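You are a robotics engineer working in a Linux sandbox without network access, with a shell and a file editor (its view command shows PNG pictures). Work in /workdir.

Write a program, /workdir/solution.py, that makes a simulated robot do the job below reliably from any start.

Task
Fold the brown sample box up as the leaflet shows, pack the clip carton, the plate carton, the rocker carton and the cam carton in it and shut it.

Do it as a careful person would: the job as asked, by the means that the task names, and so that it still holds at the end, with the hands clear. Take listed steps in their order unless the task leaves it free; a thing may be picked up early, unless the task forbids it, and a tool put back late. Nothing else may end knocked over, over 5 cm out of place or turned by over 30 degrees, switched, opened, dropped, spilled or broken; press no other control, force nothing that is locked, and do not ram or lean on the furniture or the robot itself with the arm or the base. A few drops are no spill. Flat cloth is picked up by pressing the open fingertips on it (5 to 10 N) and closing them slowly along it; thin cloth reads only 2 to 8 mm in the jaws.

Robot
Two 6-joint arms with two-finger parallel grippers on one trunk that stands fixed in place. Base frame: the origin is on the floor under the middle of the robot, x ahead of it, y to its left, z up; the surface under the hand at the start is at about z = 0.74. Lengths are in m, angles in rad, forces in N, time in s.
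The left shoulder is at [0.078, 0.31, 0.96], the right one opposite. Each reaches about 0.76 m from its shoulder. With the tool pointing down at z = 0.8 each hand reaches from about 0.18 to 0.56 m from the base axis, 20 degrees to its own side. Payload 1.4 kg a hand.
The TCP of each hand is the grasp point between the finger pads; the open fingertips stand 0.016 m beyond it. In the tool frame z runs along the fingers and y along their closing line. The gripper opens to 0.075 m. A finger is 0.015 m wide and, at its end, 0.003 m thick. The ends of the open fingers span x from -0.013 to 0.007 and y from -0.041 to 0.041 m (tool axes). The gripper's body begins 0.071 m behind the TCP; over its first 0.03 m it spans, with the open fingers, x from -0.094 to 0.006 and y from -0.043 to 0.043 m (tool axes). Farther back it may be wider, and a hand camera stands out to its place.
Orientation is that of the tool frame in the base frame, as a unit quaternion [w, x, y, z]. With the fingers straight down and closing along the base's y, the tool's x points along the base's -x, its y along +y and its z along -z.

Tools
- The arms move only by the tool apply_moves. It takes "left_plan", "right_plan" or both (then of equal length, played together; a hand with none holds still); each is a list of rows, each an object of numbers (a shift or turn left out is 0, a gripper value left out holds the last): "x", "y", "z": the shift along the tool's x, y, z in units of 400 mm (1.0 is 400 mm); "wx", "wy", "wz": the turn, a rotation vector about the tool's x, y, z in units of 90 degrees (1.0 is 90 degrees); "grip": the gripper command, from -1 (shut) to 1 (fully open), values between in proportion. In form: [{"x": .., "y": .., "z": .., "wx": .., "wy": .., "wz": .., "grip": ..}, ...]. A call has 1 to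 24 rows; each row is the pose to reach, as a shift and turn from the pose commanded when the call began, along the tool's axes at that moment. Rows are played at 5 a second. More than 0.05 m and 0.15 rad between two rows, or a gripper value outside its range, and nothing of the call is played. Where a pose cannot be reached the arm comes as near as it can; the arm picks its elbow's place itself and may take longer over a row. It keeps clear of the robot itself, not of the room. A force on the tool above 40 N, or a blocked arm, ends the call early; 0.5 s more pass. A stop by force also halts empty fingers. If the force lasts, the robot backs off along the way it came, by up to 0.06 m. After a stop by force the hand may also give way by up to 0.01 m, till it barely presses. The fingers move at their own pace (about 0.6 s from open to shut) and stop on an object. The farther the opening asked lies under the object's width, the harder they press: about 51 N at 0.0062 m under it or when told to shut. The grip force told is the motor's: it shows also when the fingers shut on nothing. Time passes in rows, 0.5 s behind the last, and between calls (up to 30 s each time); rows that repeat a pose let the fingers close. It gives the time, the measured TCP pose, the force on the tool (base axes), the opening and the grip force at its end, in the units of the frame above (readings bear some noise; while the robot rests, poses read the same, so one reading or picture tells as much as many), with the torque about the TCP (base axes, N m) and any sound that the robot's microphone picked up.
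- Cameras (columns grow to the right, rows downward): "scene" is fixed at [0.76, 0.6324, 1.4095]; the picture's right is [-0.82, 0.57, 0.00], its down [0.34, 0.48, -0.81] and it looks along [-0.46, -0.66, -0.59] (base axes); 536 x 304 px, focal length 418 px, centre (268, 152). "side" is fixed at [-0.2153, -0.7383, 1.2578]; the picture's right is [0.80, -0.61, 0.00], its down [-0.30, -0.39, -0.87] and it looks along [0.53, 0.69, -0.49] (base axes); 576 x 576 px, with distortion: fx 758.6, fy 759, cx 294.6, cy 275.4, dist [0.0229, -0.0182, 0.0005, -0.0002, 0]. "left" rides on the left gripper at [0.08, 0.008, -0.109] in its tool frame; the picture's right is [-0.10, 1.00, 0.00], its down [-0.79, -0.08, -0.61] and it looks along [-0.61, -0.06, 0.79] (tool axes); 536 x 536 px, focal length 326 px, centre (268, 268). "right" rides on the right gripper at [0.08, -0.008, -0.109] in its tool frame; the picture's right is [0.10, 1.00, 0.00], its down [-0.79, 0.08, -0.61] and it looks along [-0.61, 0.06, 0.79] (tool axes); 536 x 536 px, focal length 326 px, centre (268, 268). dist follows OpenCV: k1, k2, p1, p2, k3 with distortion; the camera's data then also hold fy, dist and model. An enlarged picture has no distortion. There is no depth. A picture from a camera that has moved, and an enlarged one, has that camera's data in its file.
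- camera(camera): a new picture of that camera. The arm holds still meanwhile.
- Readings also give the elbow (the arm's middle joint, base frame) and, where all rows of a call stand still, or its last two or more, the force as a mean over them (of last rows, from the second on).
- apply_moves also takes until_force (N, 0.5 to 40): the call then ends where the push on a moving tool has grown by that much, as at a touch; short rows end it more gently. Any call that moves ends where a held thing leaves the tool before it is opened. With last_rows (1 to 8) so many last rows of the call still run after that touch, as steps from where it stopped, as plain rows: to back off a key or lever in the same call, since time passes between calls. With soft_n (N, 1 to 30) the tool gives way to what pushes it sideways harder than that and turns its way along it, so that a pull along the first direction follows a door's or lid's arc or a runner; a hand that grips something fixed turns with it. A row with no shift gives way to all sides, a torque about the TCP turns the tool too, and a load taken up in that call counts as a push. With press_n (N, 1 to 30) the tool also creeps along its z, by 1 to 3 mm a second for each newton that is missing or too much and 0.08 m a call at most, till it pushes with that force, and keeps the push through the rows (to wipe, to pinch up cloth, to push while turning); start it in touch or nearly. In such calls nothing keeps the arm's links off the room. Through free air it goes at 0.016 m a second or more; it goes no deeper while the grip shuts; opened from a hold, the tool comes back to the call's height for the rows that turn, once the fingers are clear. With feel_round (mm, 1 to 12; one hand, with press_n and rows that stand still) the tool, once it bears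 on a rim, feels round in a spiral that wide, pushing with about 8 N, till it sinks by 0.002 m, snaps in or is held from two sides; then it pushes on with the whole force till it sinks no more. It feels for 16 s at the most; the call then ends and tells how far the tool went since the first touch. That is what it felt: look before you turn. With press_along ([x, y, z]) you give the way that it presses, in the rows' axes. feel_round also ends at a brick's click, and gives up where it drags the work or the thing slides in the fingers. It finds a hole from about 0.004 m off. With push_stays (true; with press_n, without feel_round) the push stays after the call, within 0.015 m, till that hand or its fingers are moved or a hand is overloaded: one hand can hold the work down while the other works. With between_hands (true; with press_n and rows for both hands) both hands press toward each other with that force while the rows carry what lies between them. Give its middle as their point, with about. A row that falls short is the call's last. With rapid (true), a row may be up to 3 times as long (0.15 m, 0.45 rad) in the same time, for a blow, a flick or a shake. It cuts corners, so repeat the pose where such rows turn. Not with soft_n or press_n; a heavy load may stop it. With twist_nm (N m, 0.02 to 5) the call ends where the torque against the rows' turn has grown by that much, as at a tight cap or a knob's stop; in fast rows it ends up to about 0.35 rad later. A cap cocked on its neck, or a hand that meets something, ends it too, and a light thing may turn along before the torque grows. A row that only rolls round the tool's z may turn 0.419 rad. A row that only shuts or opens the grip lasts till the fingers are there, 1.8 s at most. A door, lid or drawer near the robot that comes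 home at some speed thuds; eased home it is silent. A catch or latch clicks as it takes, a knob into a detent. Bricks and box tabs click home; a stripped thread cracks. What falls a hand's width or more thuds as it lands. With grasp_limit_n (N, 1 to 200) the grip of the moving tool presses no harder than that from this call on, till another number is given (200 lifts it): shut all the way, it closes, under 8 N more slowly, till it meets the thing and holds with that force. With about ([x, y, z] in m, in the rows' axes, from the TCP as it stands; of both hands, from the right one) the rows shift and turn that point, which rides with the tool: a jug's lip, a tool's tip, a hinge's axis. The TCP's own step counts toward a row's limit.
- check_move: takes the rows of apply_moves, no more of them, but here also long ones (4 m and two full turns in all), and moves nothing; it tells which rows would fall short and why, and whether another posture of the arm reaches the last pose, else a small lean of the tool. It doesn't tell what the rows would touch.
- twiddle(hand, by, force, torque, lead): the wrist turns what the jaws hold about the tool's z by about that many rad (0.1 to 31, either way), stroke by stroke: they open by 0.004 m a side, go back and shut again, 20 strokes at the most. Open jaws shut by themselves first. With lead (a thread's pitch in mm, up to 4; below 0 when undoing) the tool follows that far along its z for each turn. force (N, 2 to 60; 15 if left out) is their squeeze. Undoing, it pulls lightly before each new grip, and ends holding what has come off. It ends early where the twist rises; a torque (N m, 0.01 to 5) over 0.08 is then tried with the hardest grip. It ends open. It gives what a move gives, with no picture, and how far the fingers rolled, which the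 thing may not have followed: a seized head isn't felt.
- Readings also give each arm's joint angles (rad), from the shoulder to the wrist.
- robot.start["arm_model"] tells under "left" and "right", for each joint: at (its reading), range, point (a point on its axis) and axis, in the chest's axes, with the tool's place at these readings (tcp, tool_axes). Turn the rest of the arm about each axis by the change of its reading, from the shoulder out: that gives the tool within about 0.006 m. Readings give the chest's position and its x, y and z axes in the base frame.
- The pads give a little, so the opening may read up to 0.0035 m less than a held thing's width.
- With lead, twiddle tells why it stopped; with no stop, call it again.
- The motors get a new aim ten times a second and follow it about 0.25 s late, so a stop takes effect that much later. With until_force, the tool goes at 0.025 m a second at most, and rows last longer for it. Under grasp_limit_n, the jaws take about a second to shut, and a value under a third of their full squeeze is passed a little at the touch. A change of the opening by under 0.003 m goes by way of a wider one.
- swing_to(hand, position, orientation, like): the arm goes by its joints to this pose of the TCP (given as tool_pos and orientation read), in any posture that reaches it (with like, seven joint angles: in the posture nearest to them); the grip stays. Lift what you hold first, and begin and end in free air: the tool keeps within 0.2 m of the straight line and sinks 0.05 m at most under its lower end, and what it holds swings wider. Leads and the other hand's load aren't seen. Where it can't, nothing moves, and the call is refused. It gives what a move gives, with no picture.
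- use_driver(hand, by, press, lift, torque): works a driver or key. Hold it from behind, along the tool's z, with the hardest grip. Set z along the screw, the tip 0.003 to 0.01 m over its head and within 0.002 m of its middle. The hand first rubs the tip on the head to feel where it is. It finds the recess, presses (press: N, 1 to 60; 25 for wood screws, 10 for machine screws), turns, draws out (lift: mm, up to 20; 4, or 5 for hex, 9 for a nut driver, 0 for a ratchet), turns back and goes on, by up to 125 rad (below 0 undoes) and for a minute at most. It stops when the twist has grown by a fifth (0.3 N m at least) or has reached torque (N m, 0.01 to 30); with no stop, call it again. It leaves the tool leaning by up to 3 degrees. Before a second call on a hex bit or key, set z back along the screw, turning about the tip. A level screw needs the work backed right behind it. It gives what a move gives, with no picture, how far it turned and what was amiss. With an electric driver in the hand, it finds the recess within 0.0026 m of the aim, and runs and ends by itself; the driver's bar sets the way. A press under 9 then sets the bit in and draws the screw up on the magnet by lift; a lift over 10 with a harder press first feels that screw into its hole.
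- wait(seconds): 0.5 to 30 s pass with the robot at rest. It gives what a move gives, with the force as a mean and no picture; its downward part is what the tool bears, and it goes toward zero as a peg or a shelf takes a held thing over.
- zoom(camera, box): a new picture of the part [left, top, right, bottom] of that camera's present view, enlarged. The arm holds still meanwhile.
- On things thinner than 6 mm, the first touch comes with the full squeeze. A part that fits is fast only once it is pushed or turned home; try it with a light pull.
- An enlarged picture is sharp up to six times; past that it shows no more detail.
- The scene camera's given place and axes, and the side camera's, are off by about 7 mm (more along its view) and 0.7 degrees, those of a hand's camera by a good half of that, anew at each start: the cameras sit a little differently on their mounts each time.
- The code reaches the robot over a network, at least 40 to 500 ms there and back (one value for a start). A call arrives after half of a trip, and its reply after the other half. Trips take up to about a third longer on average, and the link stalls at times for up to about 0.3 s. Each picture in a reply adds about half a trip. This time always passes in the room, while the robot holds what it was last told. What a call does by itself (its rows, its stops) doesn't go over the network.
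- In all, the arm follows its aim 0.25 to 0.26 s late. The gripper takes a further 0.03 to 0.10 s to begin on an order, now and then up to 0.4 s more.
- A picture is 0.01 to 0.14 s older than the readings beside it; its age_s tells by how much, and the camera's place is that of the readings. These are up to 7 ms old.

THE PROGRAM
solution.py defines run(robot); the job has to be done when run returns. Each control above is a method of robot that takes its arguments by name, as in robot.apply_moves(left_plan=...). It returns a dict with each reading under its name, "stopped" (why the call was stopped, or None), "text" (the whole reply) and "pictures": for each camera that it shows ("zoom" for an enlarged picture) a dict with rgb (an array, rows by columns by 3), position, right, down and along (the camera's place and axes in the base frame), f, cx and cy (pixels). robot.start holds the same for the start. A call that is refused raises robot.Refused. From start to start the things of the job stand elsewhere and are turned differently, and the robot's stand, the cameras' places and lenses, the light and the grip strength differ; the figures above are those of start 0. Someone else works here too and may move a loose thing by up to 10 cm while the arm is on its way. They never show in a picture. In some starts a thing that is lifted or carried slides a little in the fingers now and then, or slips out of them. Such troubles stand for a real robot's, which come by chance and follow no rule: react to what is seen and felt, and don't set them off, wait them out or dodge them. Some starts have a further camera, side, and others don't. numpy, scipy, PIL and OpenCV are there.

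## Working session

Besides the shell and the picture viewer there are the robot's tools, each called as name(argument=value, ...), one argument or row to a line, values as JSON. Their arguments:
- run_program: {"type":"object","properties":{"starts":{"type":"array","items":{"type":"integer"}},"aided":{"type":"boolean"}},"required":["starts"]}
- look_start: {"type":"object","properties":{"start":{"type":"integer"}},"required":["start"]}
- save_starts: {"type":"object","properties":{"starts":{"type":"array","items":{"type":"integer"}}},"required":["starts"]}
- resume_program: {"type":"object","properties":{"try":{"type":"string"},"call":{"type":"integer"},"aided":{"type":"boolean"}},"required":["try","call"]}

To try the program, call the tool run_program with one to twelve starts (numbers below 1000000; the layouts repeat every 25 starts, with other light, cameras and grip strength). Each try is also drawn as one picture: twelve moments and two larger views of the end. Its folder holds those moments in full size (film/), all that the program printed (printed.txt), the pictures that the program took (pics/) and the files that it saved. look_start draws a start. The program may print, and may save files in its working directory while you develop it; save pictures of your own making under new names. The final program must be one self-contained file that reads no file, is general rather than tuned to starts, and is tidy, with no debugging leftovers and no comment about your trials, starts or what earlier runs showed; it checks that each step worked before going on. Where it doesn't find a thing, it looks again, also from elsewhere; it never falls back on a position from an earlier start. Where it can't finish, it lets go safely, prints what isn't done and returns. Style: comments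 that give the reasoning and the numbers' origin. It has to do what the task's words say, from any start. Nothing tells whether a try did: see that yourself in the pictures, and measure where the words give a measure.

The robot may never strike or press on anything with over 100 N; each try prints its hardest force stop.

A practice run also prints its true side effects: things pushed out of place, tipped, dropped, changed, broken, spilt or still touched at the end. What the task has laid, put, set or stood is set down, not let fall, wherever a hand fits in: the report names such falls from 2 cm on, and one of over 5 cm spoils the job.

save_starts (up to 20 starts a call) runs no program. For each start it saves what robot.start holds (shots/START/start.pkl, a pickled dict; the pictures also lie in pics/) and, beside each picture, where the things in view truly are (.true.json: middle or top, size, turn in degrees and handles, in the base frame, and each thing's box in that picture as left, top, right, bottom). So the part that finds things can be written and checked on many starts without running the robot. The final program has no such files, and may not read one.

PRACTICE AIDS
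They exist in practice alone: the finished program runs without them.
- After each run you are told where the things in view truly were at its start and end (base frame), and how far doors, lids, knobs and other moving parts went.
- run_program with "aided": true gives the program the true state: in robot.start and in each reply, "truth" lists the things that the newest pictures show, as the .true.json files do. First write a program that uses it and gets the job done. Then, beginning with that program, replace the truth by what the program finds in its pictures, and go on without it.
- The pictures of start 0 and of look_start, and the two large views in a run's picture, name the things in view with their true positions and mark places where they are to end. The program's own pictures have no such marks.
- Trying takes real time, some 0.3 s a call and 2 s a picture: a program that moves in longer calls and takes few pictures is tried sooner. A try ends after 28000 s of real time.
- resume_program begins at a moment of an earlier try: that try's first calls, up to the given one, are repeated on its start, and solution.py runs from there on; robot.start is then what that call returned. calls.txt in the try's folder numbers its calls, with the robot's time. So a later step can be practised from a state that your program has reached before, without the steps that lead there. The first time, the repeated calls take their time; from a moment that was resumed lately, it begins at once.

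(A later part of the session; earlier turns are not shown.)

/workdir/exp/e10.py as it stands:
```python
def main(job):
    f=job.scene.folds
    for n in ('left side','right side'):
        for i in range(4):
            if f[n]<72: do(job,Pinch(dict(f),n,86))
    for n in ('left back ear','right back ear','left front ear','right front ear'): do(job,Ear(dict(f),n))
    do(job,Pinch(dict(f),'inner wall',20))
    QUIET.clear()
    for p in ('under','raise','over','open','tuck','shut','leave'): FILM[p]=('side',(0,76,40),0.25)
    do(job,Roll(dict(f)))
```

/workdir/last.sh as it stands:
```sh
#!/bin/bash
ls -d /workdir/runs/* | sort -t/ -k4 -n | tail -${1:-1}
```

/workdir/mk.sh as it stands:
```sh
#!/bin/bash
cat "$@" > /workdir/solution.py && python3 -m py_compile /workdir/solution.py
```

```bash
cd /workdir && cat exp/arm0.py exp/cal11.py exp/lib1.py exp/e9.py mont.py; tail -5 runs/019_start11/calls.txt; ls runs/025_start11; cat runs/025_start11/log.txt | tail -40
```

```text
import pickle, time, os
LOG=open('log.txt','w')
def log(*a):
    print(*a,file=LOG); LOG.flush()
np.set_printoptions(precision=4,suppress=True,linewidth=200)
SIDES=('left','right')
class Rig:
    def __init__(s,robot):
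        s.robot=robot; s.r=dict(robot.start); s.truth={}; s.take(robot.start); s.shots=[]
        s.cmd={h:s.read(h) for h in SIDES}
        if robot.start['time']==0:
            for h in SIDES: s.cmd[h][:3,:3]=np.diag([-1.,1,-1])
        s.grip={h:s.r[h+'_opening'] for h in SIDES}
    def take(s,r):
        s.r.update(r); s.last=r
        for t in r.get('truth',[]): s.truth[t['name'].replace('brown sample box','').strip()]=dict(t,t=s.r['time'])
        if r.get('stopped'): log('  stopped:',r['stopped'][:150])
        for l in r['text'].split('\n'):
            if not l.startswith(('left_','right_','time','chest','taken','left joints','right joints','stops so','stopped')) and 'times; it has' not in l: log('  NOTE',l[:250])
    def read(s,h):
        q=list(s.r[h+'_orientation']); return pose(Rotation.from_quat(q[1:]+q[:1]).as_matrix(),s.r[h+'_tool_pos'])
    def angles(s):
        return {k:v['now'] for k,v in s.truth.items() if 'now' in v and v['t']==s.r['time'] and abs(v['now'])>0.5}
    def play(s,paths,**kw):
        """paths: {hand:[(T,grip),...]}"""
        n=max(len(p) for p in paths.values())
        for i in range(0,n,24):
            args={}
            for h,p in paths.items():
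                p=(p+[p[-1]]*n)[:n][i:i+24]; rows=[]
                for T,g in p:
                    D=inv(s.cmd[h])@T; w=rotvec(D[:3,:3])/(math.pi/2); d=D[:3,3]/0.4
                    rows.append(dict(zip(('x','y','z','wx','wy','wz','grip'),map(float,[*d,*w,np.clip(g/0.0375-1,-1,1)]))))
                args[h+'_plan']=rows
            r=s.robot.apply_moves(**args,**kw); s.take(r)
            for h,p in paths.items():
                p=(p+[p[-1]]*n)[:n][i:i+24]
                if 'measured one' in r['text'] or 'out of reach' in r['text']: s.cmd[h]=s.read(h)
                elif r['stopped']:
                    pts=[s.cmd[h]]+[T for T,g in p]; now=s.read(h)
                    c=[blend(a,b,t) for a,b in zip(pts,pts[1:]) for t in np.linspace(0,1,21)]
                    s.cmd[h]=min(c,key=lambda T:gap(T,now)[0]**2+(0.1*gap(T,now)[1])**2)
                else: s.cmd[h]=p[-1][0].copy()
                s.grip[h]=p[-1][1]
            if r['stopped']: return False
        return True
    def path(s,h,way,step=0.03,turn=0.12):
        A,g0=s.cmd[h],s.grip[h]; out=[]
        for w in way:
            B,g=w if isinstance(w,tuple) else (w,g0)
            d,a=gap(A,B); n=max(1,int(math.ceil(max(d/step,a/turn,abs(g-g0)/step/2))))
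            out+=[(blend(A,B,(i+1)/n),g0+(g-g0)*(i+1)/n) for i in range(n)]; A,g0=B,g
        m=min(joints_for(h,T)[1] for T,g in out)
        if m<0: log('  OUT OF REACH',h,m)
        return out
    def go(s,h,*way,step=0.03,turn=0.12,**kw):
        return s.play({h:s.path(h,way,step,turn)},**kw)
    def pic(s,cam,tag=''):
        r=s.robot.camera(camera=cam); s.take(r); c=r['pictures'][cam]
        s.shots.append(dict(cam=cam,tag=tag,pic=c,r={k:v for k,v in s.r.items() if k!='pictures'},cmd={h:s.cmd[h].copy() for h in SIDES},truth=dict(s.truth))); return c
    def zoom(s,cam,p,size,tag=''):
        c=s.robot.start['pictures'].get(cam) if cam in('scene','side') else None
        if c is None: c=s.pic(cam); s.robot.start['pictures'][cam]=c
        d=np.array([c['right'],c['down'],c['along']])@(np.array(p)-c['position']); u,v=c['cx']+c['f']*d[0]/d[2],c['cy']+c['f']*d[1]/d[2]
        H,W=c['rgb'].shape[:2]; b=min(H/2,c['f']*size/2/d[2]); a=b*W/H
        u=np.clip(u,a,W-a); v=np.clip(v,b,H-b)
        r=s.robot.zoom(camera=cam,box=[int(u-a),int(v-b),int(u+a),int(v+b)]); s.take(r); c=r['pictures']['zoom']
        s.shots.append(dict(cam=cam,tag=tag,pic=c,r={k:v for k,v in s.r.items() if k!='pictures'},cmd={h:s.cmd[h].copy() for h in SIDES},truth=dict(s.truth))); return c
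    def save(s): pickle.dump(s.shots,open('shots.pkl','wb'))
def hand(p,yaw=0,tilt=(0,0),tip=(0,0,0)):
    """yaw deg about z; tilt: fingers point toward this horizontal vector (deg)"""
    R=rot(np.cross(-Z,[tilt[0]*DEG,tilt[1]*DEG,0]))@rot(Z*yaw*DEG)@np.diag([-1.,1,-1])
    return pose(R,np.array(p)-R@np.array(tip))
def run(robot):
    g=Rig(robot)
    try: main(g)
    finally: g.save()
CAL={}
CAL['right']=np.array([[-0.00667, 0.00341, 0.00741, -0.03146, -0.0174, -0.00304], [0.00431, 0.00395, -0.0009, 0.00081, -0.00256, 1e-05], [-0.0, 0.00093, 0.00176, 0.01045, 0.02442, 0.01477], [-0.00533, -0.02322, -0.00143, 0.0182, -0.00344, -0.00181]])
CAL['left']=np.array([[-0.00205, 0.00605, -0.00735, -0.0382, 0.00592, 0.00877], [0.00263, -0.00604, 0.00625, 0.00097, 0.00325, -0.00866], [-0.0, 0.00048, 0.00011, 0.00603, 0.00978, 0.03429], [0.00192, -0.01548, -0.00291, 0.00386, 0.00479, -0.00152]])
def grav(h,q):
    P,A,T=chain(h,q)
    ms=[(1.47,(P[1]+P[2])/2,2),(0.98,(P[2]+P[3])/2,3),(0.47,(P[3]+P[4])/2,4),(0.40,P[4],5),(0.7,apply(T,[-0.035,0,-0.095]),6)]
    return np.array([sum(m*9.81*np.cross(c-P[j],-Z)@A[j] for m,c,n in ms if j<n) for j in range(6)])
def true_of(h,T):
    p=CAL[h]; q=joints_for(h,T)[0]
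    return pose(rot(p[3,:3]),p[3,3:])@chain(h,q+p[0]+p[2]*grav(h,q))[2]
def cmd_of(h,T):
    C=T
    for i in range(3): C=C@inv(true_of(h,C))@T
    return C
B=pose(rot(Z*-0.8*DEG),[0.326,-0.135,0.740])
def H(h,p,yaw=0,tilt=(0,0),tip=(0,0,16),g=None,F=None):
    T=cmd_of(h,B@hand(np.array(p)*MM,yaw,tilt,np.array(tip)*MM))
    if F is not None:
        q=joints_for(h,T)[0]; P,A,_=chain(h,q); tau=np.cross(A,apply(T,np.array(tip)*MM)-P)@(B[:3,:3]@np.array(F,float))
        T=chain(h,q+tau/KP)[2]
    return T if g is None else (T,g*MM)
def state(g,h,tag=''):
    T=inv(B)@true_of(h,g.read(h)); b=g.truth['']
    log(tag,'tip',(apply(T,[0,0,0.016])*1000).round(1),'open',g.r[h+'_opening'],g.r[h+'_gripper_force'],'F',g.r[h+'_contact_force'],'box',(apply(inv(B),b['centre'])*1000).round(0),b['yaw'],b['tilt'],g.angles())
def rebox(g):
    t=g.truth; b=t['']; B[:2,3]=b['centre'][:2]; B[:3,:3]=rot(Z*(b['yaw']-180)*DEG)
KP=np.array([80,80,80,10,10,10.])
def stiff(g,h):
    T=g.read(h); q=joints_for(h,T)[0]; P,A,_=chain(h,q); tau=-np.cross(A,T[:3,3]-P)@g.r[h+'_contact_force']-A@g.r[h+'_wrist_torque']
    dq=joints_for(h,g.cmd[h])[0]-q; log('   tau',tau.round(2),'dq',(dq*1000).round(0),'k',(tau/dq).round(0))
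def C(h,T,loads=(),g=None):
    """T: true tool pose in box frame (m); loads: [(point in tool frame mm, force in box frame)]"""
    T=cmd_of(h,B@T)
    if loads:
        q=joints_for(h,T)[0]; P,A,_=chain(h,q)
        tau=sum(np.cross(A,apply(T,np.array(p)*MM)-P)@(B[:3,:3]@np.array(F,float)) for p,F in loads)
        T=chain(h,q+tau/KP)[2]
    return T if g is None else (T,g*MM)
PAN={'left side':((76.5,0),X,45),'right side':((-76.5,0),-X,45),'left lid wing':((72.3,-200),X,37),'right lid wing':((-72.3,-200),-X,37),'lid flap':((0,-264.5),-Y,36.5),'inner wall':((0,121.5),Y,49)}
def ang(g,n): return g.truth[n].get('now') if n in g.truth and g.truth[n]['t']==g.r['time'] else None
def jaw(name,sense,phi,d,gr,z=3):
    c,o,L=PAN[name]; cl=o*math.cos(phi*DEG)+Z*math.sin(phi*DEG); zz=o*math.sin(phi*DEG)-Z*math.cos(phi*DEG); y=sense*cl
    R=np.array([np.cross(y,zz),y,zz]).T
    return pose(R,(np.array([*c,z])-d*o+cl*gr/2-16*zz)*MM)
def brief(g,h,name,tag):
    b=g.truth['']; log(' ',tag,name,ang(g,name),'open',g.r[h+'_opening'],g.r[h+'_gripper_force'],'F',g.r[h+'_contact_force'],'box',(apply(inv(B),b['centre'])*1000).round(0),b['yaw'],b['tilt'])
def drag(g,h,at,yaw,move,turn=0,N=6):
    def P(p,z,N,t=0,f=0): return C(h,hand(np.array([*p,z])*MM,yaw+t,tip=(0,0,0.016)),[((0,0,16),-N*Z+f*N*unit([*move,0]))],70)
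    at=np.array(at)
    g.go(h,P(at,80,0),P(at,15,0)); g.go(h,P(at,3,0),P(at,3,N),P(at+move,3,N,turn,.45),P(at+move,3,N,turn,.45),P(at+move,3,0,turn),P(at+move,40,0,turn),step=0.008,turn=0.05); brief(g,h,'','drag'); rebox(g)
def brief(g,h,name,tag,sense=1):
    b=g.truth['']; c,o,L=PAN.get(name,((0,0),X,0)); T=inv(B)@true_of(h,g.read(h)); op=g.r[h+'_opening']; bx=apply(inv(B),b['centre'])*1000
    tip=apply(T,[0,-sense*op/2,0.016])*1000
    log(' ',tag,name,ang(g,name),'open',op,g.r[h+'_gripper_force'],'F',g.r[h+'_contact_force'],'box',bx.round(0),b['yaw'],b['tilt'],'d %.1f z %.1f phi %.1f'%((np.array([*c,0])+bx-tip)@o,tip[2],math.asin(T[:3,2]@o)/DEG))
def cycle(g,h,name,sense,th0,th1,F=9,N=22,phi1=30,step=5,No=3,dmax=30,hold=0,lean=0):
    c,o,L=PAN[name]; s=L*math.sin(th0*DEG); d=min(dmax,75-5-L*math.cos(th0*DEG))
    def P(phi,d,gr,N=0,No=0,z=3,c=None,f=0): return C(h,leaned(jaw(name,sense,phi,d,gr,z),lean),[((7*(lean>0),-sense*gr/2,16),-N*Z-f*o),((7*(lean>0),sense*gr/2,16),-No*Z)],gr if c is None else c)
    p0=-2.3 if th0<10 else 0
    if th0>=10: No=0
    else: F=18
    g.go(h,P(p0,d,75,z=s+25))
    g.go(h,P(p0,d,75),P(p0,d,75,N/4,No/2),P(p0,d,75,N,No),step=0.005)
    g0=d+L*math.cos(th0*DEG)
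    g.play({h:[P(p0,d,x,N,No) for x in np.arange(70,g0,-5)]+[P(p0,d-1,g0,N,No,c=g0-10,f=3)]*3},grasp_limit_n=F); brief(g,h,name,'pinched',sense)
    rows=[]
    for phi in np.arange(p0+step,phi1+.1,step):
        b=math.asin(np.clip((s+d*math.sin(phi*DEG))/L,-1,1)); gr=L*math.cos(b)+d*math.cos(phi*DEG)
        rows.append(P(phi,d-1,gr,N,c=gr-20,f=4))
        if phi+b/DEG>=th1 or (b>60*DEG and phi>=25): break
    g.play({h:rows}); brief(g,h,name,f'F{F} N{N} step{step} phi{phi:.0f} expect {phi+b/DEG:.0f} {gr:.0f}',sense)
    if th1>phi+b/DEG+10:
        a=(th1-phi)*DEG; g1=d*math.cos(phi*DEG)+(L*math.cos(a) if a<math.pi/2 else d*math.sin(phi*DEG)/math.tan(a))+1.5
        g.play({h:[P(phi,d-1,x,N,c=x-3,f=5) for x in np.linspace(g.r[h+'_opening']*1000-2,g1,10)]},grasp_limit_n=20); brief(g,h,name,f'closed {th1} {g1:.0f}',sense); gr=g1; g.pic(h)
        if hold: g.take(g.robot.wait(seconds=hold)); brief(g,h,name,'held',sense)
    g.go(h,P(phi,d,75,N/2),step=0.006); 
    g.go(h,P(phi,d,75,z=15),P(10,d,75,z=70)); brief(g,h,name,'released',sense); rebox(g)

def leaned(T,lean):
    p=np.array([0.007,0,0.016]); R=rot(-Y*lean*DEG); return T@pose(R,p-R@p)
def sync(g,h,T):
    q=Rotation.from_matrix(T[:3,:3]).as_quat(); g.take(g.robot.swing_to(hand=h,position=T[:3,3].tolist(),orientation=[float(x) for x in (q[3],*q[:3])],like=list(g.r[h+'_joint angles']))); g.cmd[h]=T.copy()
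def Q(h,p,yaw=0,tilt=(0,0),F=None,gr=None,tip=(0,0,16)):
    return C(h,hand(np.array(p)*MM,yaw,tilt,np.array(tip)*MM),[(tip,F)] if F is not None else (),gr)
def hold(g,h,at,yaw,tilt,N=22,f=(0,0)):
    P=lambda z,n:Q(h,(*at,z),yaw,tilt,np.array([*f,-N])*n,0)
    g.go(h,P(110,0),P(20,0)); g.go(h,P(4,0),P(4,.25),P(4,1),step=0.006); log('hold',g.r[h+'_contact_force'])
    return lambda:(g.go(h,P(4,0),P(15,0),step=0.012),g.go(h,P(130,0)))
def show(g,tag='',at=(0,0,30),size=0.35,cam='scene'):
    g.zoom(cam,apply(B,np.array(at)*MM),size); b=g.truth['']; log(tag,(apply(inv(B),b['centre'])*1000).round(0),b['yaw'],b['tilt'],g.angles())
def begin(g):
    for c in ('scene','side'): g.robot.start.setdefault('pictures',{})[c]=g.pic(c)
    rebox(g)
    for h in SIDES: sync(g,h,pose(p=Z*0.02)@g.read(h))

def ear(g,h,su,sv,sx,end=150,yaw=50,z=26):
    """sx=+1: straight edge faces the hinge"""
    Hh=np.array([su*77.5,sv*73.5,z]); L=58 if sv>0 else 51.5
    e=lambda a:np.array([-su*math.sin(a*DEG),sv*math.cos(a*DEG),0]); o=-e(yaw+90); x=-sx*e(yaw); R=np.array([x,np.cross(-Z,x),-Z]).T
    r0=L-22 if sx>0 else L-15; near=7 if sx>0 else 21
    def P(p,gr,F=0*Z): return C(h,pose(R,(p+16*Z)*MM),[((0,0,16),F)],gr)
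    g.go(h,P(Hh+r0*e(0)+70*Z+su*5*X,50),P(Hh+r0*e(0)+su*5*X,50))
    g.play({h:[P(Hh+r0*e(a),gr) for a,gr in ((0,40),(10,30),(20,22),(30,14),(40,6),(yaw,0),(yaw,0))]},grasp_limit_n=15); show(g,'gripped',(su*60,sv*70,30),0.2,'side')
    def S(a,gr=70): r=np.interp(a,[yaw,90],[r0-near,L-22]); return P(Hh+r*e(a)+near*e(yaw)-1.5*e(a+90)-o*gr/2,gr,1.5*e(a+90))
    g.go(h,S(yaw),step=0.006)
    g.go(h,*[S(a) for a in np.arange(yaw+10,end+1,10)],S(end)); g.pic(h); log('swept',g.angles())
    g.go(h,S(end-30),S(end-60),(pose(p=0.06*Z)@S(end-60)[0],0.07))
def roll(g,h,lean=15):
    def P(v,z,phi,gr=0,F=(0,0),c=None):
        """inner tip at (v,z) from the front hinge"""
        T=leaned(jaw('front',1,phi,-v,gr,z),lean); return C(h,T,[((7,-gr/2,16),(0,*F))],gr if c is None else c)
    def look(t): show(g,t,(0,76,40),0.25,'side'); brief(g,h,'front','',1)
    g.go(h,P(110,80,-35),P(110,4,-35)); g.go(h,P(87,4,-35),step=0.008)
    way=[]
    for b in np.arange(10,91,10)*DEG:
        r=np.interp(b,[0,math.pi/2],[86,74]); way.append(P(r*math.cos(b),2+r*math.sin(b),np.interp(b/DEG,[30,90],[-35,-12]),F=(-3*math.sin(b)-1*math.cos(b),3*math.cos(b))))
    g.go(h,*way[:4],step=0.015); look('40'); g.go(h,*way[4:],step=0.015); look('90')
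    g.go(h,P(-15,70,-8,F=(-5,-2)),P(-28,62,-4,F=(-4,-4)),P(-35,55,0,F=(-3,-5)),step=0.008); look('over')
    g.go(h,P(-35,55,0,56,F=(-3,-5)),step=0.006); look('open')
    g.go(h,P(-35,38,0,50,F=(0,-5)),P(-28,25,0,34,F=(0,-3)),step=0.005); look('down')
    g.go(h,P(-8.5,18,0,10),P(-8.5,18,0,10,c=0),P(-8.5,18,0,10,c=0),step=0.004,grasp_limit_n=40); look('shut')
    g.go(h,P(-23,18,0,40),P(-23,100,0,40)); look('free')
PAN['front']=((0,76.5),Y,45)
def main(g):
    begin(g)
    g.go('right',Q('right',(50,-80,120)))
    rel=hold(g,'left',(-20,112),-60,(15,-42))
    ear(g,'right',1,1,-1,end=160); g.go('right',Q('right',(50,-50,150))); rel();  show(g,'ears'); rebox(g)
    rel=hold(g,'right',(0,-30),0,(0,30),N=25)
    roll(g,'left'); rel(); g.pic('left'); g.pic('right'); show(g)
import sys,glob,cv2,numpy as np,os
d=sorted(glob.glob('runs/'+(sys.argv[1] if len(sys.argv)>1 and sys.argv[1]!='-' else '')+'*'),key=lambda s:int(s[5:].split('_')[0]))[-1]
pat=sys.argv[2] if len(sys.argv)>2 else ''
fs=[f for f in sorted(glob.glob(d+'/pics/*'+pat+'.png')) if '/000_' not in f]
if len(sys.argv)>3: fs=eval('fs['+sys.argv[3]+']') if ':' in sys.argv[3] else [fs[int(i)] for i in sys.argv[3].split(',')]
w=int(sys.argv[4]) if len(sys.argv)>4 else 400; n=min(len(fs),1608//w)
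ims=[]
for f in fs:
    im=cv2.imread(f); im=cv2.resize(im,(w,im.shape[0]*w//im.shape[1]),interpolation=cv2.INTER_AREA); cv2.putText(im,os.path.basename(f)[:-4],(3,14),0,.5,(0,255,255),1); ims.append(im)
h=max(i.shape[0] for i in ims); ims=[np.pad(i,((0,h-i.shape[0]),(0,0),(0,0))) for i in ims]; ims+=[ims[0]*0]*(-len(ims)%n)
cv2.imwrite('v/m.png',np.vstack([np.hstack(ims[i:i+n]) for i in range(0,len(ims),n)])); print(d,len(fs))
58 130.7 s camera
59 141.5 s wait
60 145.3 s apply_moves
61 147.0 s apply_moves
62 167.7 s wait
calls.txt
film
film.png
log.txt
pics
printed.txt
shots.pkl
solution.py
left 0.0 0.76 0 0.36 model 0.122 36 []
left 0.0 0.82 0 0.36 model 0.129 36 []
left 0.0 0.9 0 0.36 model 0.168 36 []
left 0.0 1.0 0 0.36 model 0.236 0 []
left 0.1 0.76 0 0.174 model -0.025 36 ["the arm would meet the robot's body"]
left 0.1 0.82 0 0.174 model 0.02 36 ["the arm would meet the robot's body"]
left 0.1 0.9 0 0.258 model 0.108 36 ['the arm would meet the other arm']
left 0.1 1.0 0 0.263 model 0.151 0 ['the arm would meet the other arm']
left hand would fall short: row 2 (row 2: the arm would meet the other arm; short by 0.003 m and 0.0 rad; no clear posture reaches the last pose from here; it does with the tool turned by [-0.262, 0.0, 0.0] rad about the base axes)
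every row is in reach
swing 32.2 [1.8 1.5 3.6] [ 5. -7. -8.  4.  7.  7.]
 wait 34.9 [2.4 0.  3.2] [ 1. -6. -7.  4.  9.  5.]
 down 36.0 [ 1.6 -0.7  3.8] [ -0. -11.  -2.   5.   8.   2.]
 wait 38.6 [ 1.5 -0.4  3.9] [  1. -11.  -2.   6.   8.   3.]
swing 1.5 [ 0.   0.5 -0.3] [ 4.  4. -4.  3.  6.  8.]
 wait 4.1 [-0.1  0.5 -0.3] [ 4.  4. -4.  3.  6.  9.]
 down 5.2 [1.2 1.8 2.6] [ 6. -5. -4.  2.  6.  8.]
 wait 7.8 [1.4 1.3 2.6] [ 5. -7. -1. -2.  7. 10.]
swing 1.5 [ 2.   0.9 -0.2] [-2.  3. -1. -9. -8. -7.]
 wait 4.2 [ 1.9  0.8 -0.3] [-1.  5. -2. -6. -7. -6.]
  OUT OF REACH right -0.11382172980522776
 down 5.5 [-0.1  0.7  2.7] [-0. -9. -3.  6. -5. -4.]
 wait 8.2 [-0.2  0.6  2.6] [-1. -9. -2.  5. -6. -4.]
  OUT OF REACH right -0.1259448327019369
swing 1.2 [-2.2 -3.  -0.3] [-2. -6.  7.  6.  7.  7.]
 wait 3.9 [-1.7 -1.7  0.3] [-1. -5.  4.  6.  3.  4.]
 down 4.9 [1.2 0.1 2.7] [ 0. -5. -5.  6.  4.  5.]
 wait 7.6 [1.3 0.1 2.8] [ 0. -5. -5.  6.  4.  5.]
swing 1.1 [-2.9  0.8 -2.9] [ 6.  6.  5. -2. -2. -6.]
 wait 3.7 [-2.3  0.2 -2.8] [ 2.  6.  4. -1. -2. -2.]
 down 4.8 [-0.7  0.4  3.1] [  0. -13.   6.   1.  -4.  -4.]
 wait 7.4 [-0.5  0.5  2.6] [  0. -11.   5.  -0.  -4.  -3.]
swing 1.4 [1.2 0.6 2.5] [-1. -6. -3.  1.  1.  6.]
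 wait 4.0 [0.9 0.8 2.2] [-1. -5. -4.  2. -1.  3.]
 down 5.1 [0.6 0.8 2.9] [-0. -8. -1.  4. -1.  3.]
 wait 7.7 [0.3 1.1 2.9] [ 1. -9. -1.  3. -1.  2.]
swing 1.7 [ 0.5  0.2 -1.5] [ 5. 10. -6.  1.  6. -3.]
 wait 4.3 [-0.2 -0.3 -1.4] [ 0.  6. -1. -1.  2. -3.]
 down 5.4 [ 1.4 -0.5  2. ] [ 1. -8. -1.  1.  3. -2.]
 wait 8.0 [ 1.3 -0.7  1.9] [ 0. -8. -1.  1.  3. -3.]
```

View /workdir/start0/pics/000_side.png

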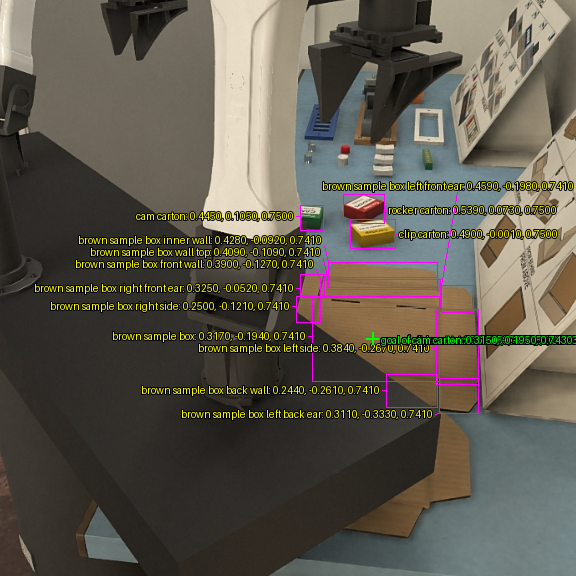

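View /workdir/v/top.png

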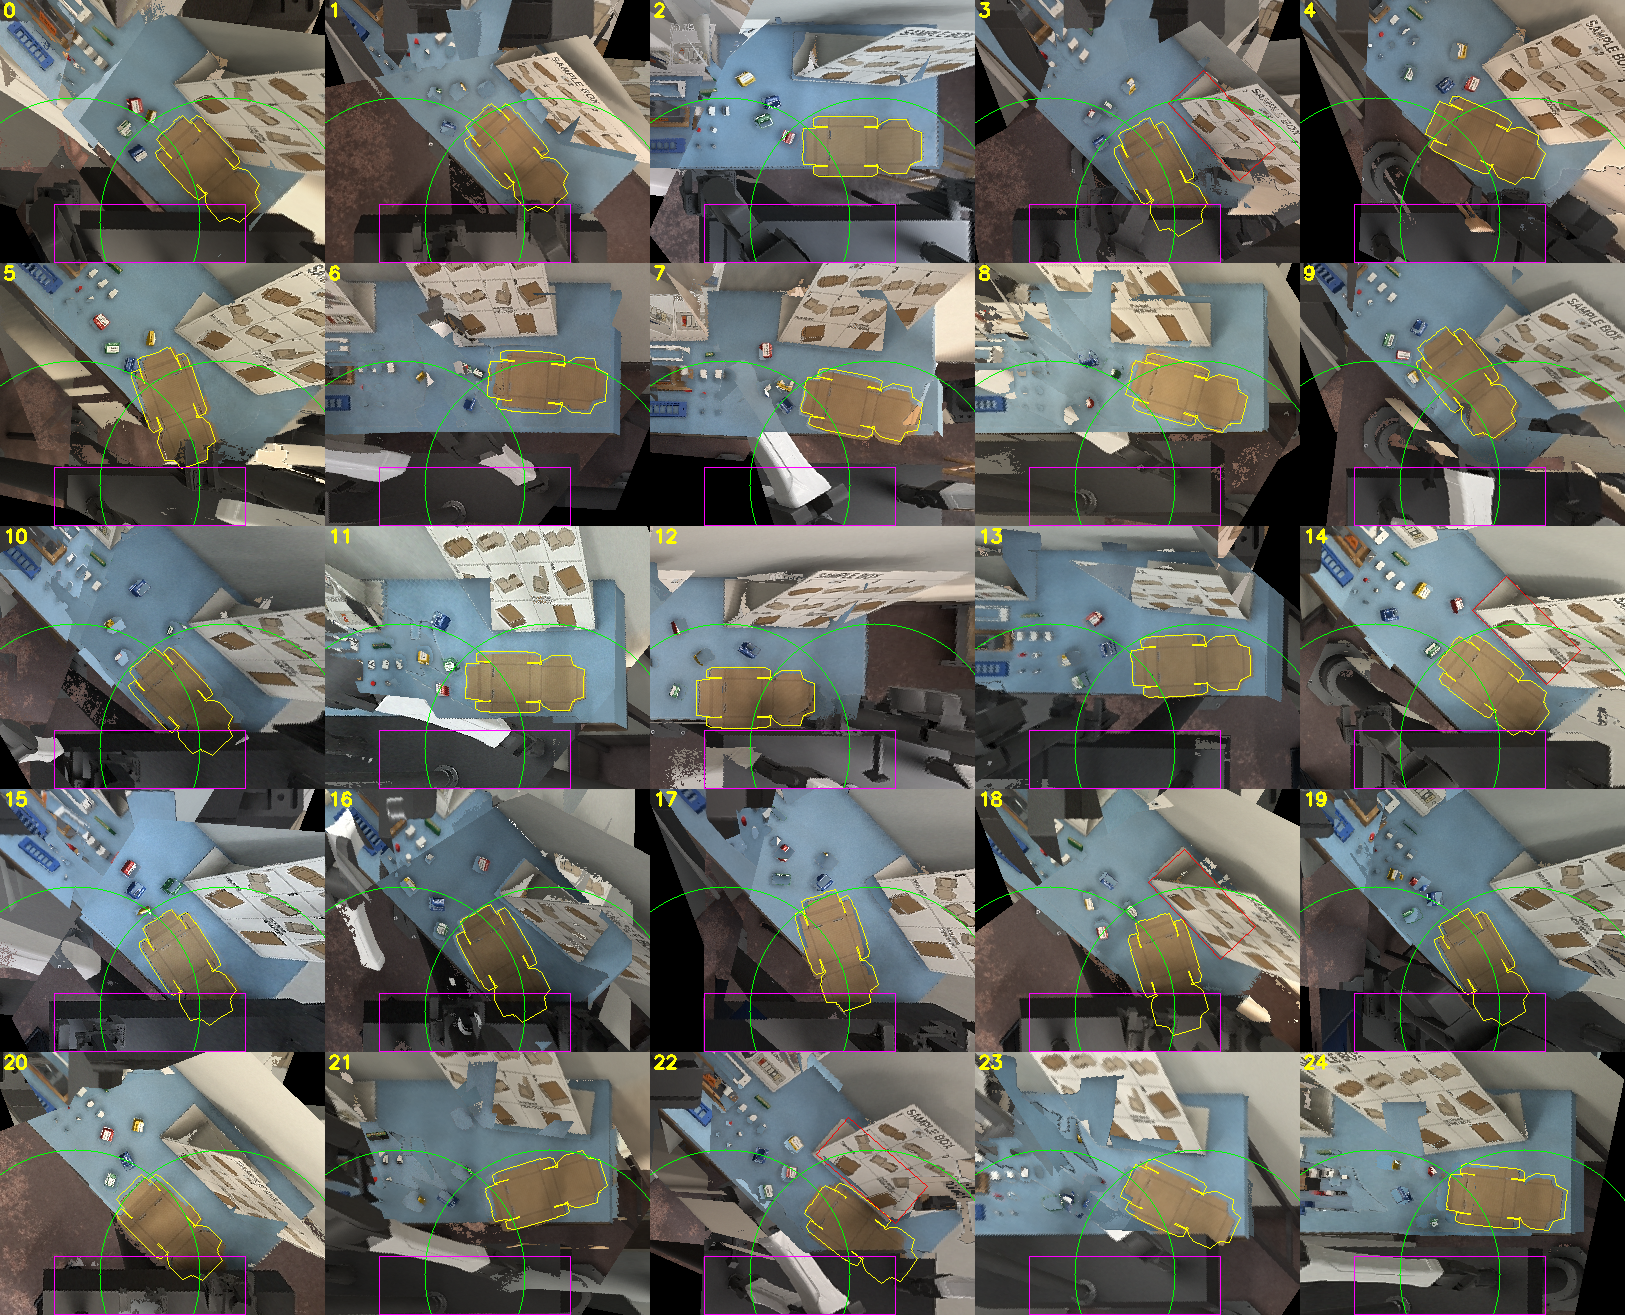

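```bash
cd /workdir && ./mk.sh src/*.py exp/dev.py exp/aid11.py exp/e10.py && python3 mock.py 11 "{'left side':75,'right side':81}" "(0.38,-0.123,0)"
```

```text
0s Ear Lback ear room 43 Rcam -140 lean 15>-140 | Lcam -135 lean 0>-180
25s Ear Rback ear room 28 Rcam 140 lean 0>-180 | Lcam 135 lean 0>-180
48s Ear Lfront ear room 37 Lcam 140 lean 15>140 | Rcam 135 lean 0>-180
71s Ear Rfront ear room 35 Lcam -140 lean 0>-180 | Rcam 180 lean 0>-180
92s Pinch inner wall room 24 Rcam -180 lean 8>164 | 
110s Roll front wall room 14 Lcam -171 lean 38>115 | Rcam 178 lean 22>-120
cpu 1.247466802597046
```

resume_program(
  try="019_start11",
  call=62,
  aided=true,
)

```text
start 11: the program ran to its end; ended at 333 s after 96 calls; force stops 0; side effects: none; picture: runs/026_start11/film.png
truly, at the start (base frame, m): brown sample box middle [0.326, -0.135, 0.741], turned 179.0 degrees; clip carton middle [0.424, 0.205, 0.75], turned -6.0 degrees; brown sample box inside top [0.326, -0.136, 0.743], turned 179.0 degrees; plate carton middle [0.568, 0.138, 0.75], turned 155.0 degrees; rocker carton middle [0.296, 0.133, 0.75], turned -175.0 degrees; cam carton middle [0.393, 0.101, 0.75], turned -72.0 degrees; brown sample box right front ear middle [0.228, -0.032, 0.741], turned to -0.0 degrees (shut 90.0, open 0.0); rocker middle [0.405, 0.303, 0.747], turned -84.0 degrees; brown sample box front wall middle [0.327, -0.035, 0.741], turned to -0.0 degrees (shut 90.0, open 0.0); brown sample box wall top middle [0.328, -0.01, 0.741], turned to -0.0 degrees (shut 90.0, open 0.0); dimmer knob middle [0.33, 0.35, 0.747], turned -90.0 degrees; brown sample box right side middle [0.227, -0.134, 0.741], turned to 0.0 degrees (shut 90.0, open 0.0); brown sample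 box inner wall middle [0.328, 0.016, 0.741], turned to 0.0 degrees (shut 90.0, open 0.0); rocker middle [0.405, 0.359, 0.747], turned -94.0 degrees; lamp lens middle [0.33, 0.41, 0.746], turned -90.0 degrees; rocker middle [0.405, 0.415, 0.747], turned -87.0 degrees
truly, at the end (base frame, m): brown sample box middle [0.378, -0.136, 0.741], turned 179.0 degrees; clip carton middle [0.424, 0.205, 0.75], turned -6.0 degrees; brown sample box inside top [0.378, -0.137, 0.743], turned 179.0 degrees; plate carton middle [0.568, 0.138, 0.75], turned 155.0 degrees; rocker carton middle [0.296, 0.133, 0.75], turned -175.0 degrees; cam carton middle [0.393, 0.101, 0.75], turned -72.0 degrees; brown sample box right back ear middle [0.318, -0.214, 0.769], turned to 74.2 degrees (shut 90.0, open 0.0); brown sample box left back ear middle [0.435, -0.219, 0.769], turned to 69.3 degrees (shut 90.0, open 0.0); brown sample box back wall middle [0.376, -0.235, 0.742], turned to 0.1 degrees (shut 90.0, open 0.0); brown sample box right side middle [0.296, -0.134, 0.763], turned to 75.8 degrees (shut 90.0, open 0.0); brown sample box left side middle [0.46, -0.138, 0.763], turned to 75.2 degrees (shut 90.0, open 0.0); brown sample box right front ear middle [0.325, -0.055, 0.77], turned to 77.5 degrees (shut 90.0, open 0.0); brown sample box inner wall middle [0.38, -0.032, 0.806], turned to 29.5 degrees (shut 90.0, open 0.0); brown sample box left front ear middle [0.435, -0.057, 0.77], turned to 77.1 degrees (shut 90.0, open 0.0); brown sample box front wall middle [0.38, -0.046, 0.76], turned to 54.0 degrees (shut 90.0, open 0.0); brown sample box wall top middle [0.38, -0.031, 0.781], turned to 12.1 degrees (shut 90.0, open 0.0)
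truly, parts that move: brown sample box right front ear turns from 90 (shut) to 0 (open) degrees: -0 at the start, -0.7 to 147 on the way, 77.5 at the end; brown sample box front wall turns from 90 (shut) to 0 (open) degrees: -0 at the start, -0.1 to 97.1 on the way, 54 at the end; brown sample box wall top turns from 90 (shut) to 0 (open) degrees: -0 at the start, -0.5 to 26 on the way, 12.1 at the end; brown sample box right side turns from 90 (shut) to 0 (open) degrees: 0 at the start, 0 to 87 on the way, 75.8 at the end; brown sample box inner wall turns from 90 (shut) to 0 (open) degrees: 0 at the start, -0.1 to 53.2 on the way, 29.5 at the end; brown sample box right back ear turns from 90 (shut) to 0 (open) degrees: -0.7 at the start, -0.7 to 145.3 on the way, 74.2 at the end; brown sample box back wall turns from 90 (shut) to 0 (open) degrees: 0.1 at the start, -0.8 to 1.4 on the way, 0.1 at the end; brown sample box left side turns from 90 (shut) to 0 (open) degrees: 74.7 at the start, 67.7 to 80.7 on the way, 75.2 at the end
```

```bash
cd /workdir && cat $(./last.sh)/log.txt; python3 mont.py - '' -9: 400
```

```text
  look [ 0.38  -0.123] -1 10 {Rside: 81, Lside: 75}
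168s Ear Lback ear room 45 Rcam -140 lean 15>-140 | Lcam -135 lean 0>-180
   sweep: err [9. 0. 3.] gap 70/70 sq 0 F [-2. -2. -0.] box [-0.  1.  2.] 0 1 {Lside: 68, Lback ear: 136}
   leave: err [-2.  0. -3.] gap 70/70 sq 0 F [-0.  0. -2.] box [-0.  1.  2.] 0 0 {Lback ear: 70}
  look [ 0.38  -0.122] -1 10 {}
195s Ear Rback ear room 27 Rcam 140 lean 0>-180 | Lcam 135 lean 0>-180
   sweep: err [-5. -1. -1.] gap 70/70 sq 0 F [ 1.  0. -0.] box [-0.  0.  1.] 0 0 {Rside: 72, Rback ear: 145}
   leave: err [-2.  1. -3.] gap 70/70 sq 0 F [ 1.  0. -1.] box [-0.  0.  2.] 0 0 {Rback ear: 75}
  look [ 0.38  -0.122] -1 10 {}
222s Ear Lfront ear room 34 Lcam 140 lean 15>140 | Rcam 135 lean 0>-180
   sweep: err [ 7. -2.  5.] gap 70/70 sq 0 F [ 3. -2. -0.] box [-0.  0.  3.] -1 1 {Lside: 70, Lfront ear: 139}
   leave: err [-1.  0. -4.] gap 70/70 sq 0 F [ 3. -3. -1.] box [-0.  0.  2.] -1 0 {Lfront ear: 71}
  look [ 0.38  -0.122] -2 10 {}
249s Ear Rfront ear room 31 Lcam -140 lean 0>-180 | Rcam 180 lean 0>-180
   sweep: err [-5. -1.  2.] gap 70/70 sq 0 F [ 3. -1. -0.] box [0. 0. 2.] 0 0 {Rfront ear: 147}
   leave: err [-2. -0. -6.] gap 70/70 sq 0 F [-1.  1. -1.] box [0. 0. 2.] 0 0 {Rfront ear: 75}
  look [ 0.38  -0.122] -2 10 {Rside: 74}
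272s Pinch inner wall room 26 Rcam -180 lean 8>164 | 
   lift: err [-5. -1. -6.] gap 55/63 sq 8 F [-1.  7. 17.] box [-0.  1.  2.] 0 0 {wall top: 13, Lside: 77, inner wall: 34, Lfront ear: 113}
   leave: err [ 0. -1.  3.] gap 75/75 sq 0 F [-2. -2. -0.] box [ -2. -14.   1.] 1 0 {wall top: 2, inner wall: 12, Lfront ear: 71}
  look [ 0.378 -0.136] -1 8 {}
291s Roll front wall room 18 Lcam -171 lean 38>115 | Rcam 178 lean 22>-120
   down: err [ 3. -0.  6.] gap 4/3 sq 0 F [-0.  1.  3.] box [-0.  0.  1.] 0 0 {}
   under: err [-1.  6.  0.] gap 4/3 sq 0 F [-2.  4.  2.] box [-0.  0.  1.] 0 0 {}
   raise: err [ -0. -12.  10.] gap 4/3 sq 0 F [-5.  6.  1.] box [-0.  0.  1.] 0 0 {Rfront ear: 88, front wall: 85, wall top: 10, Lside: 70, inner wall: 24, Lfront ear: 88}
   over: err [-0. -7.  9.] gap 4/3 sq 0 F [-2.  4.  5.] box [-0.  0.  1.] 0 0 {Rside: 72, Rfront ear: 117, front wall: 97, wall top: 24, Lside: 72, inner wall: 43, Lfront ear: 115}
   open: err [ 0. -9.  7.] gap 56/56 sq 0 F [1. 0. 7.] box [-0.  0.  1.] 0 0 {inner wall: 46, Lfront ear: 117}
   tuck: err [  2. -14.  32.] gap 34/34 sq 0 F [ 0. -1. 11.] box [-0.  0.  1.] 0 0 {Rside: 74, Rfront ear: 120, Lside: 75, inner wall: 51, Lfront ear: 119}
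   shut: err [  5. -25.  38.] gap 0/10 sq 2 F [-2. -1.  9.] box [-0.  0.  1.] 0 0 {Rside: 76, wall top: 26, inner wall: 53}
   leave: err [-2.  2. -6.] gap 40/40 sq 0 F [ 2. -3. -1.] box [-0.  0.  1.] 0 0 {Rfront ear: 80, front wall: 60, wall top: 12, inner wall: 30, Lfront ear: 80}
  look [ 0.378 -0.136] -1 10 {Rfront ear: 78, front wall: 54, Lfront ear: 77}
runs/026_start11 9
```

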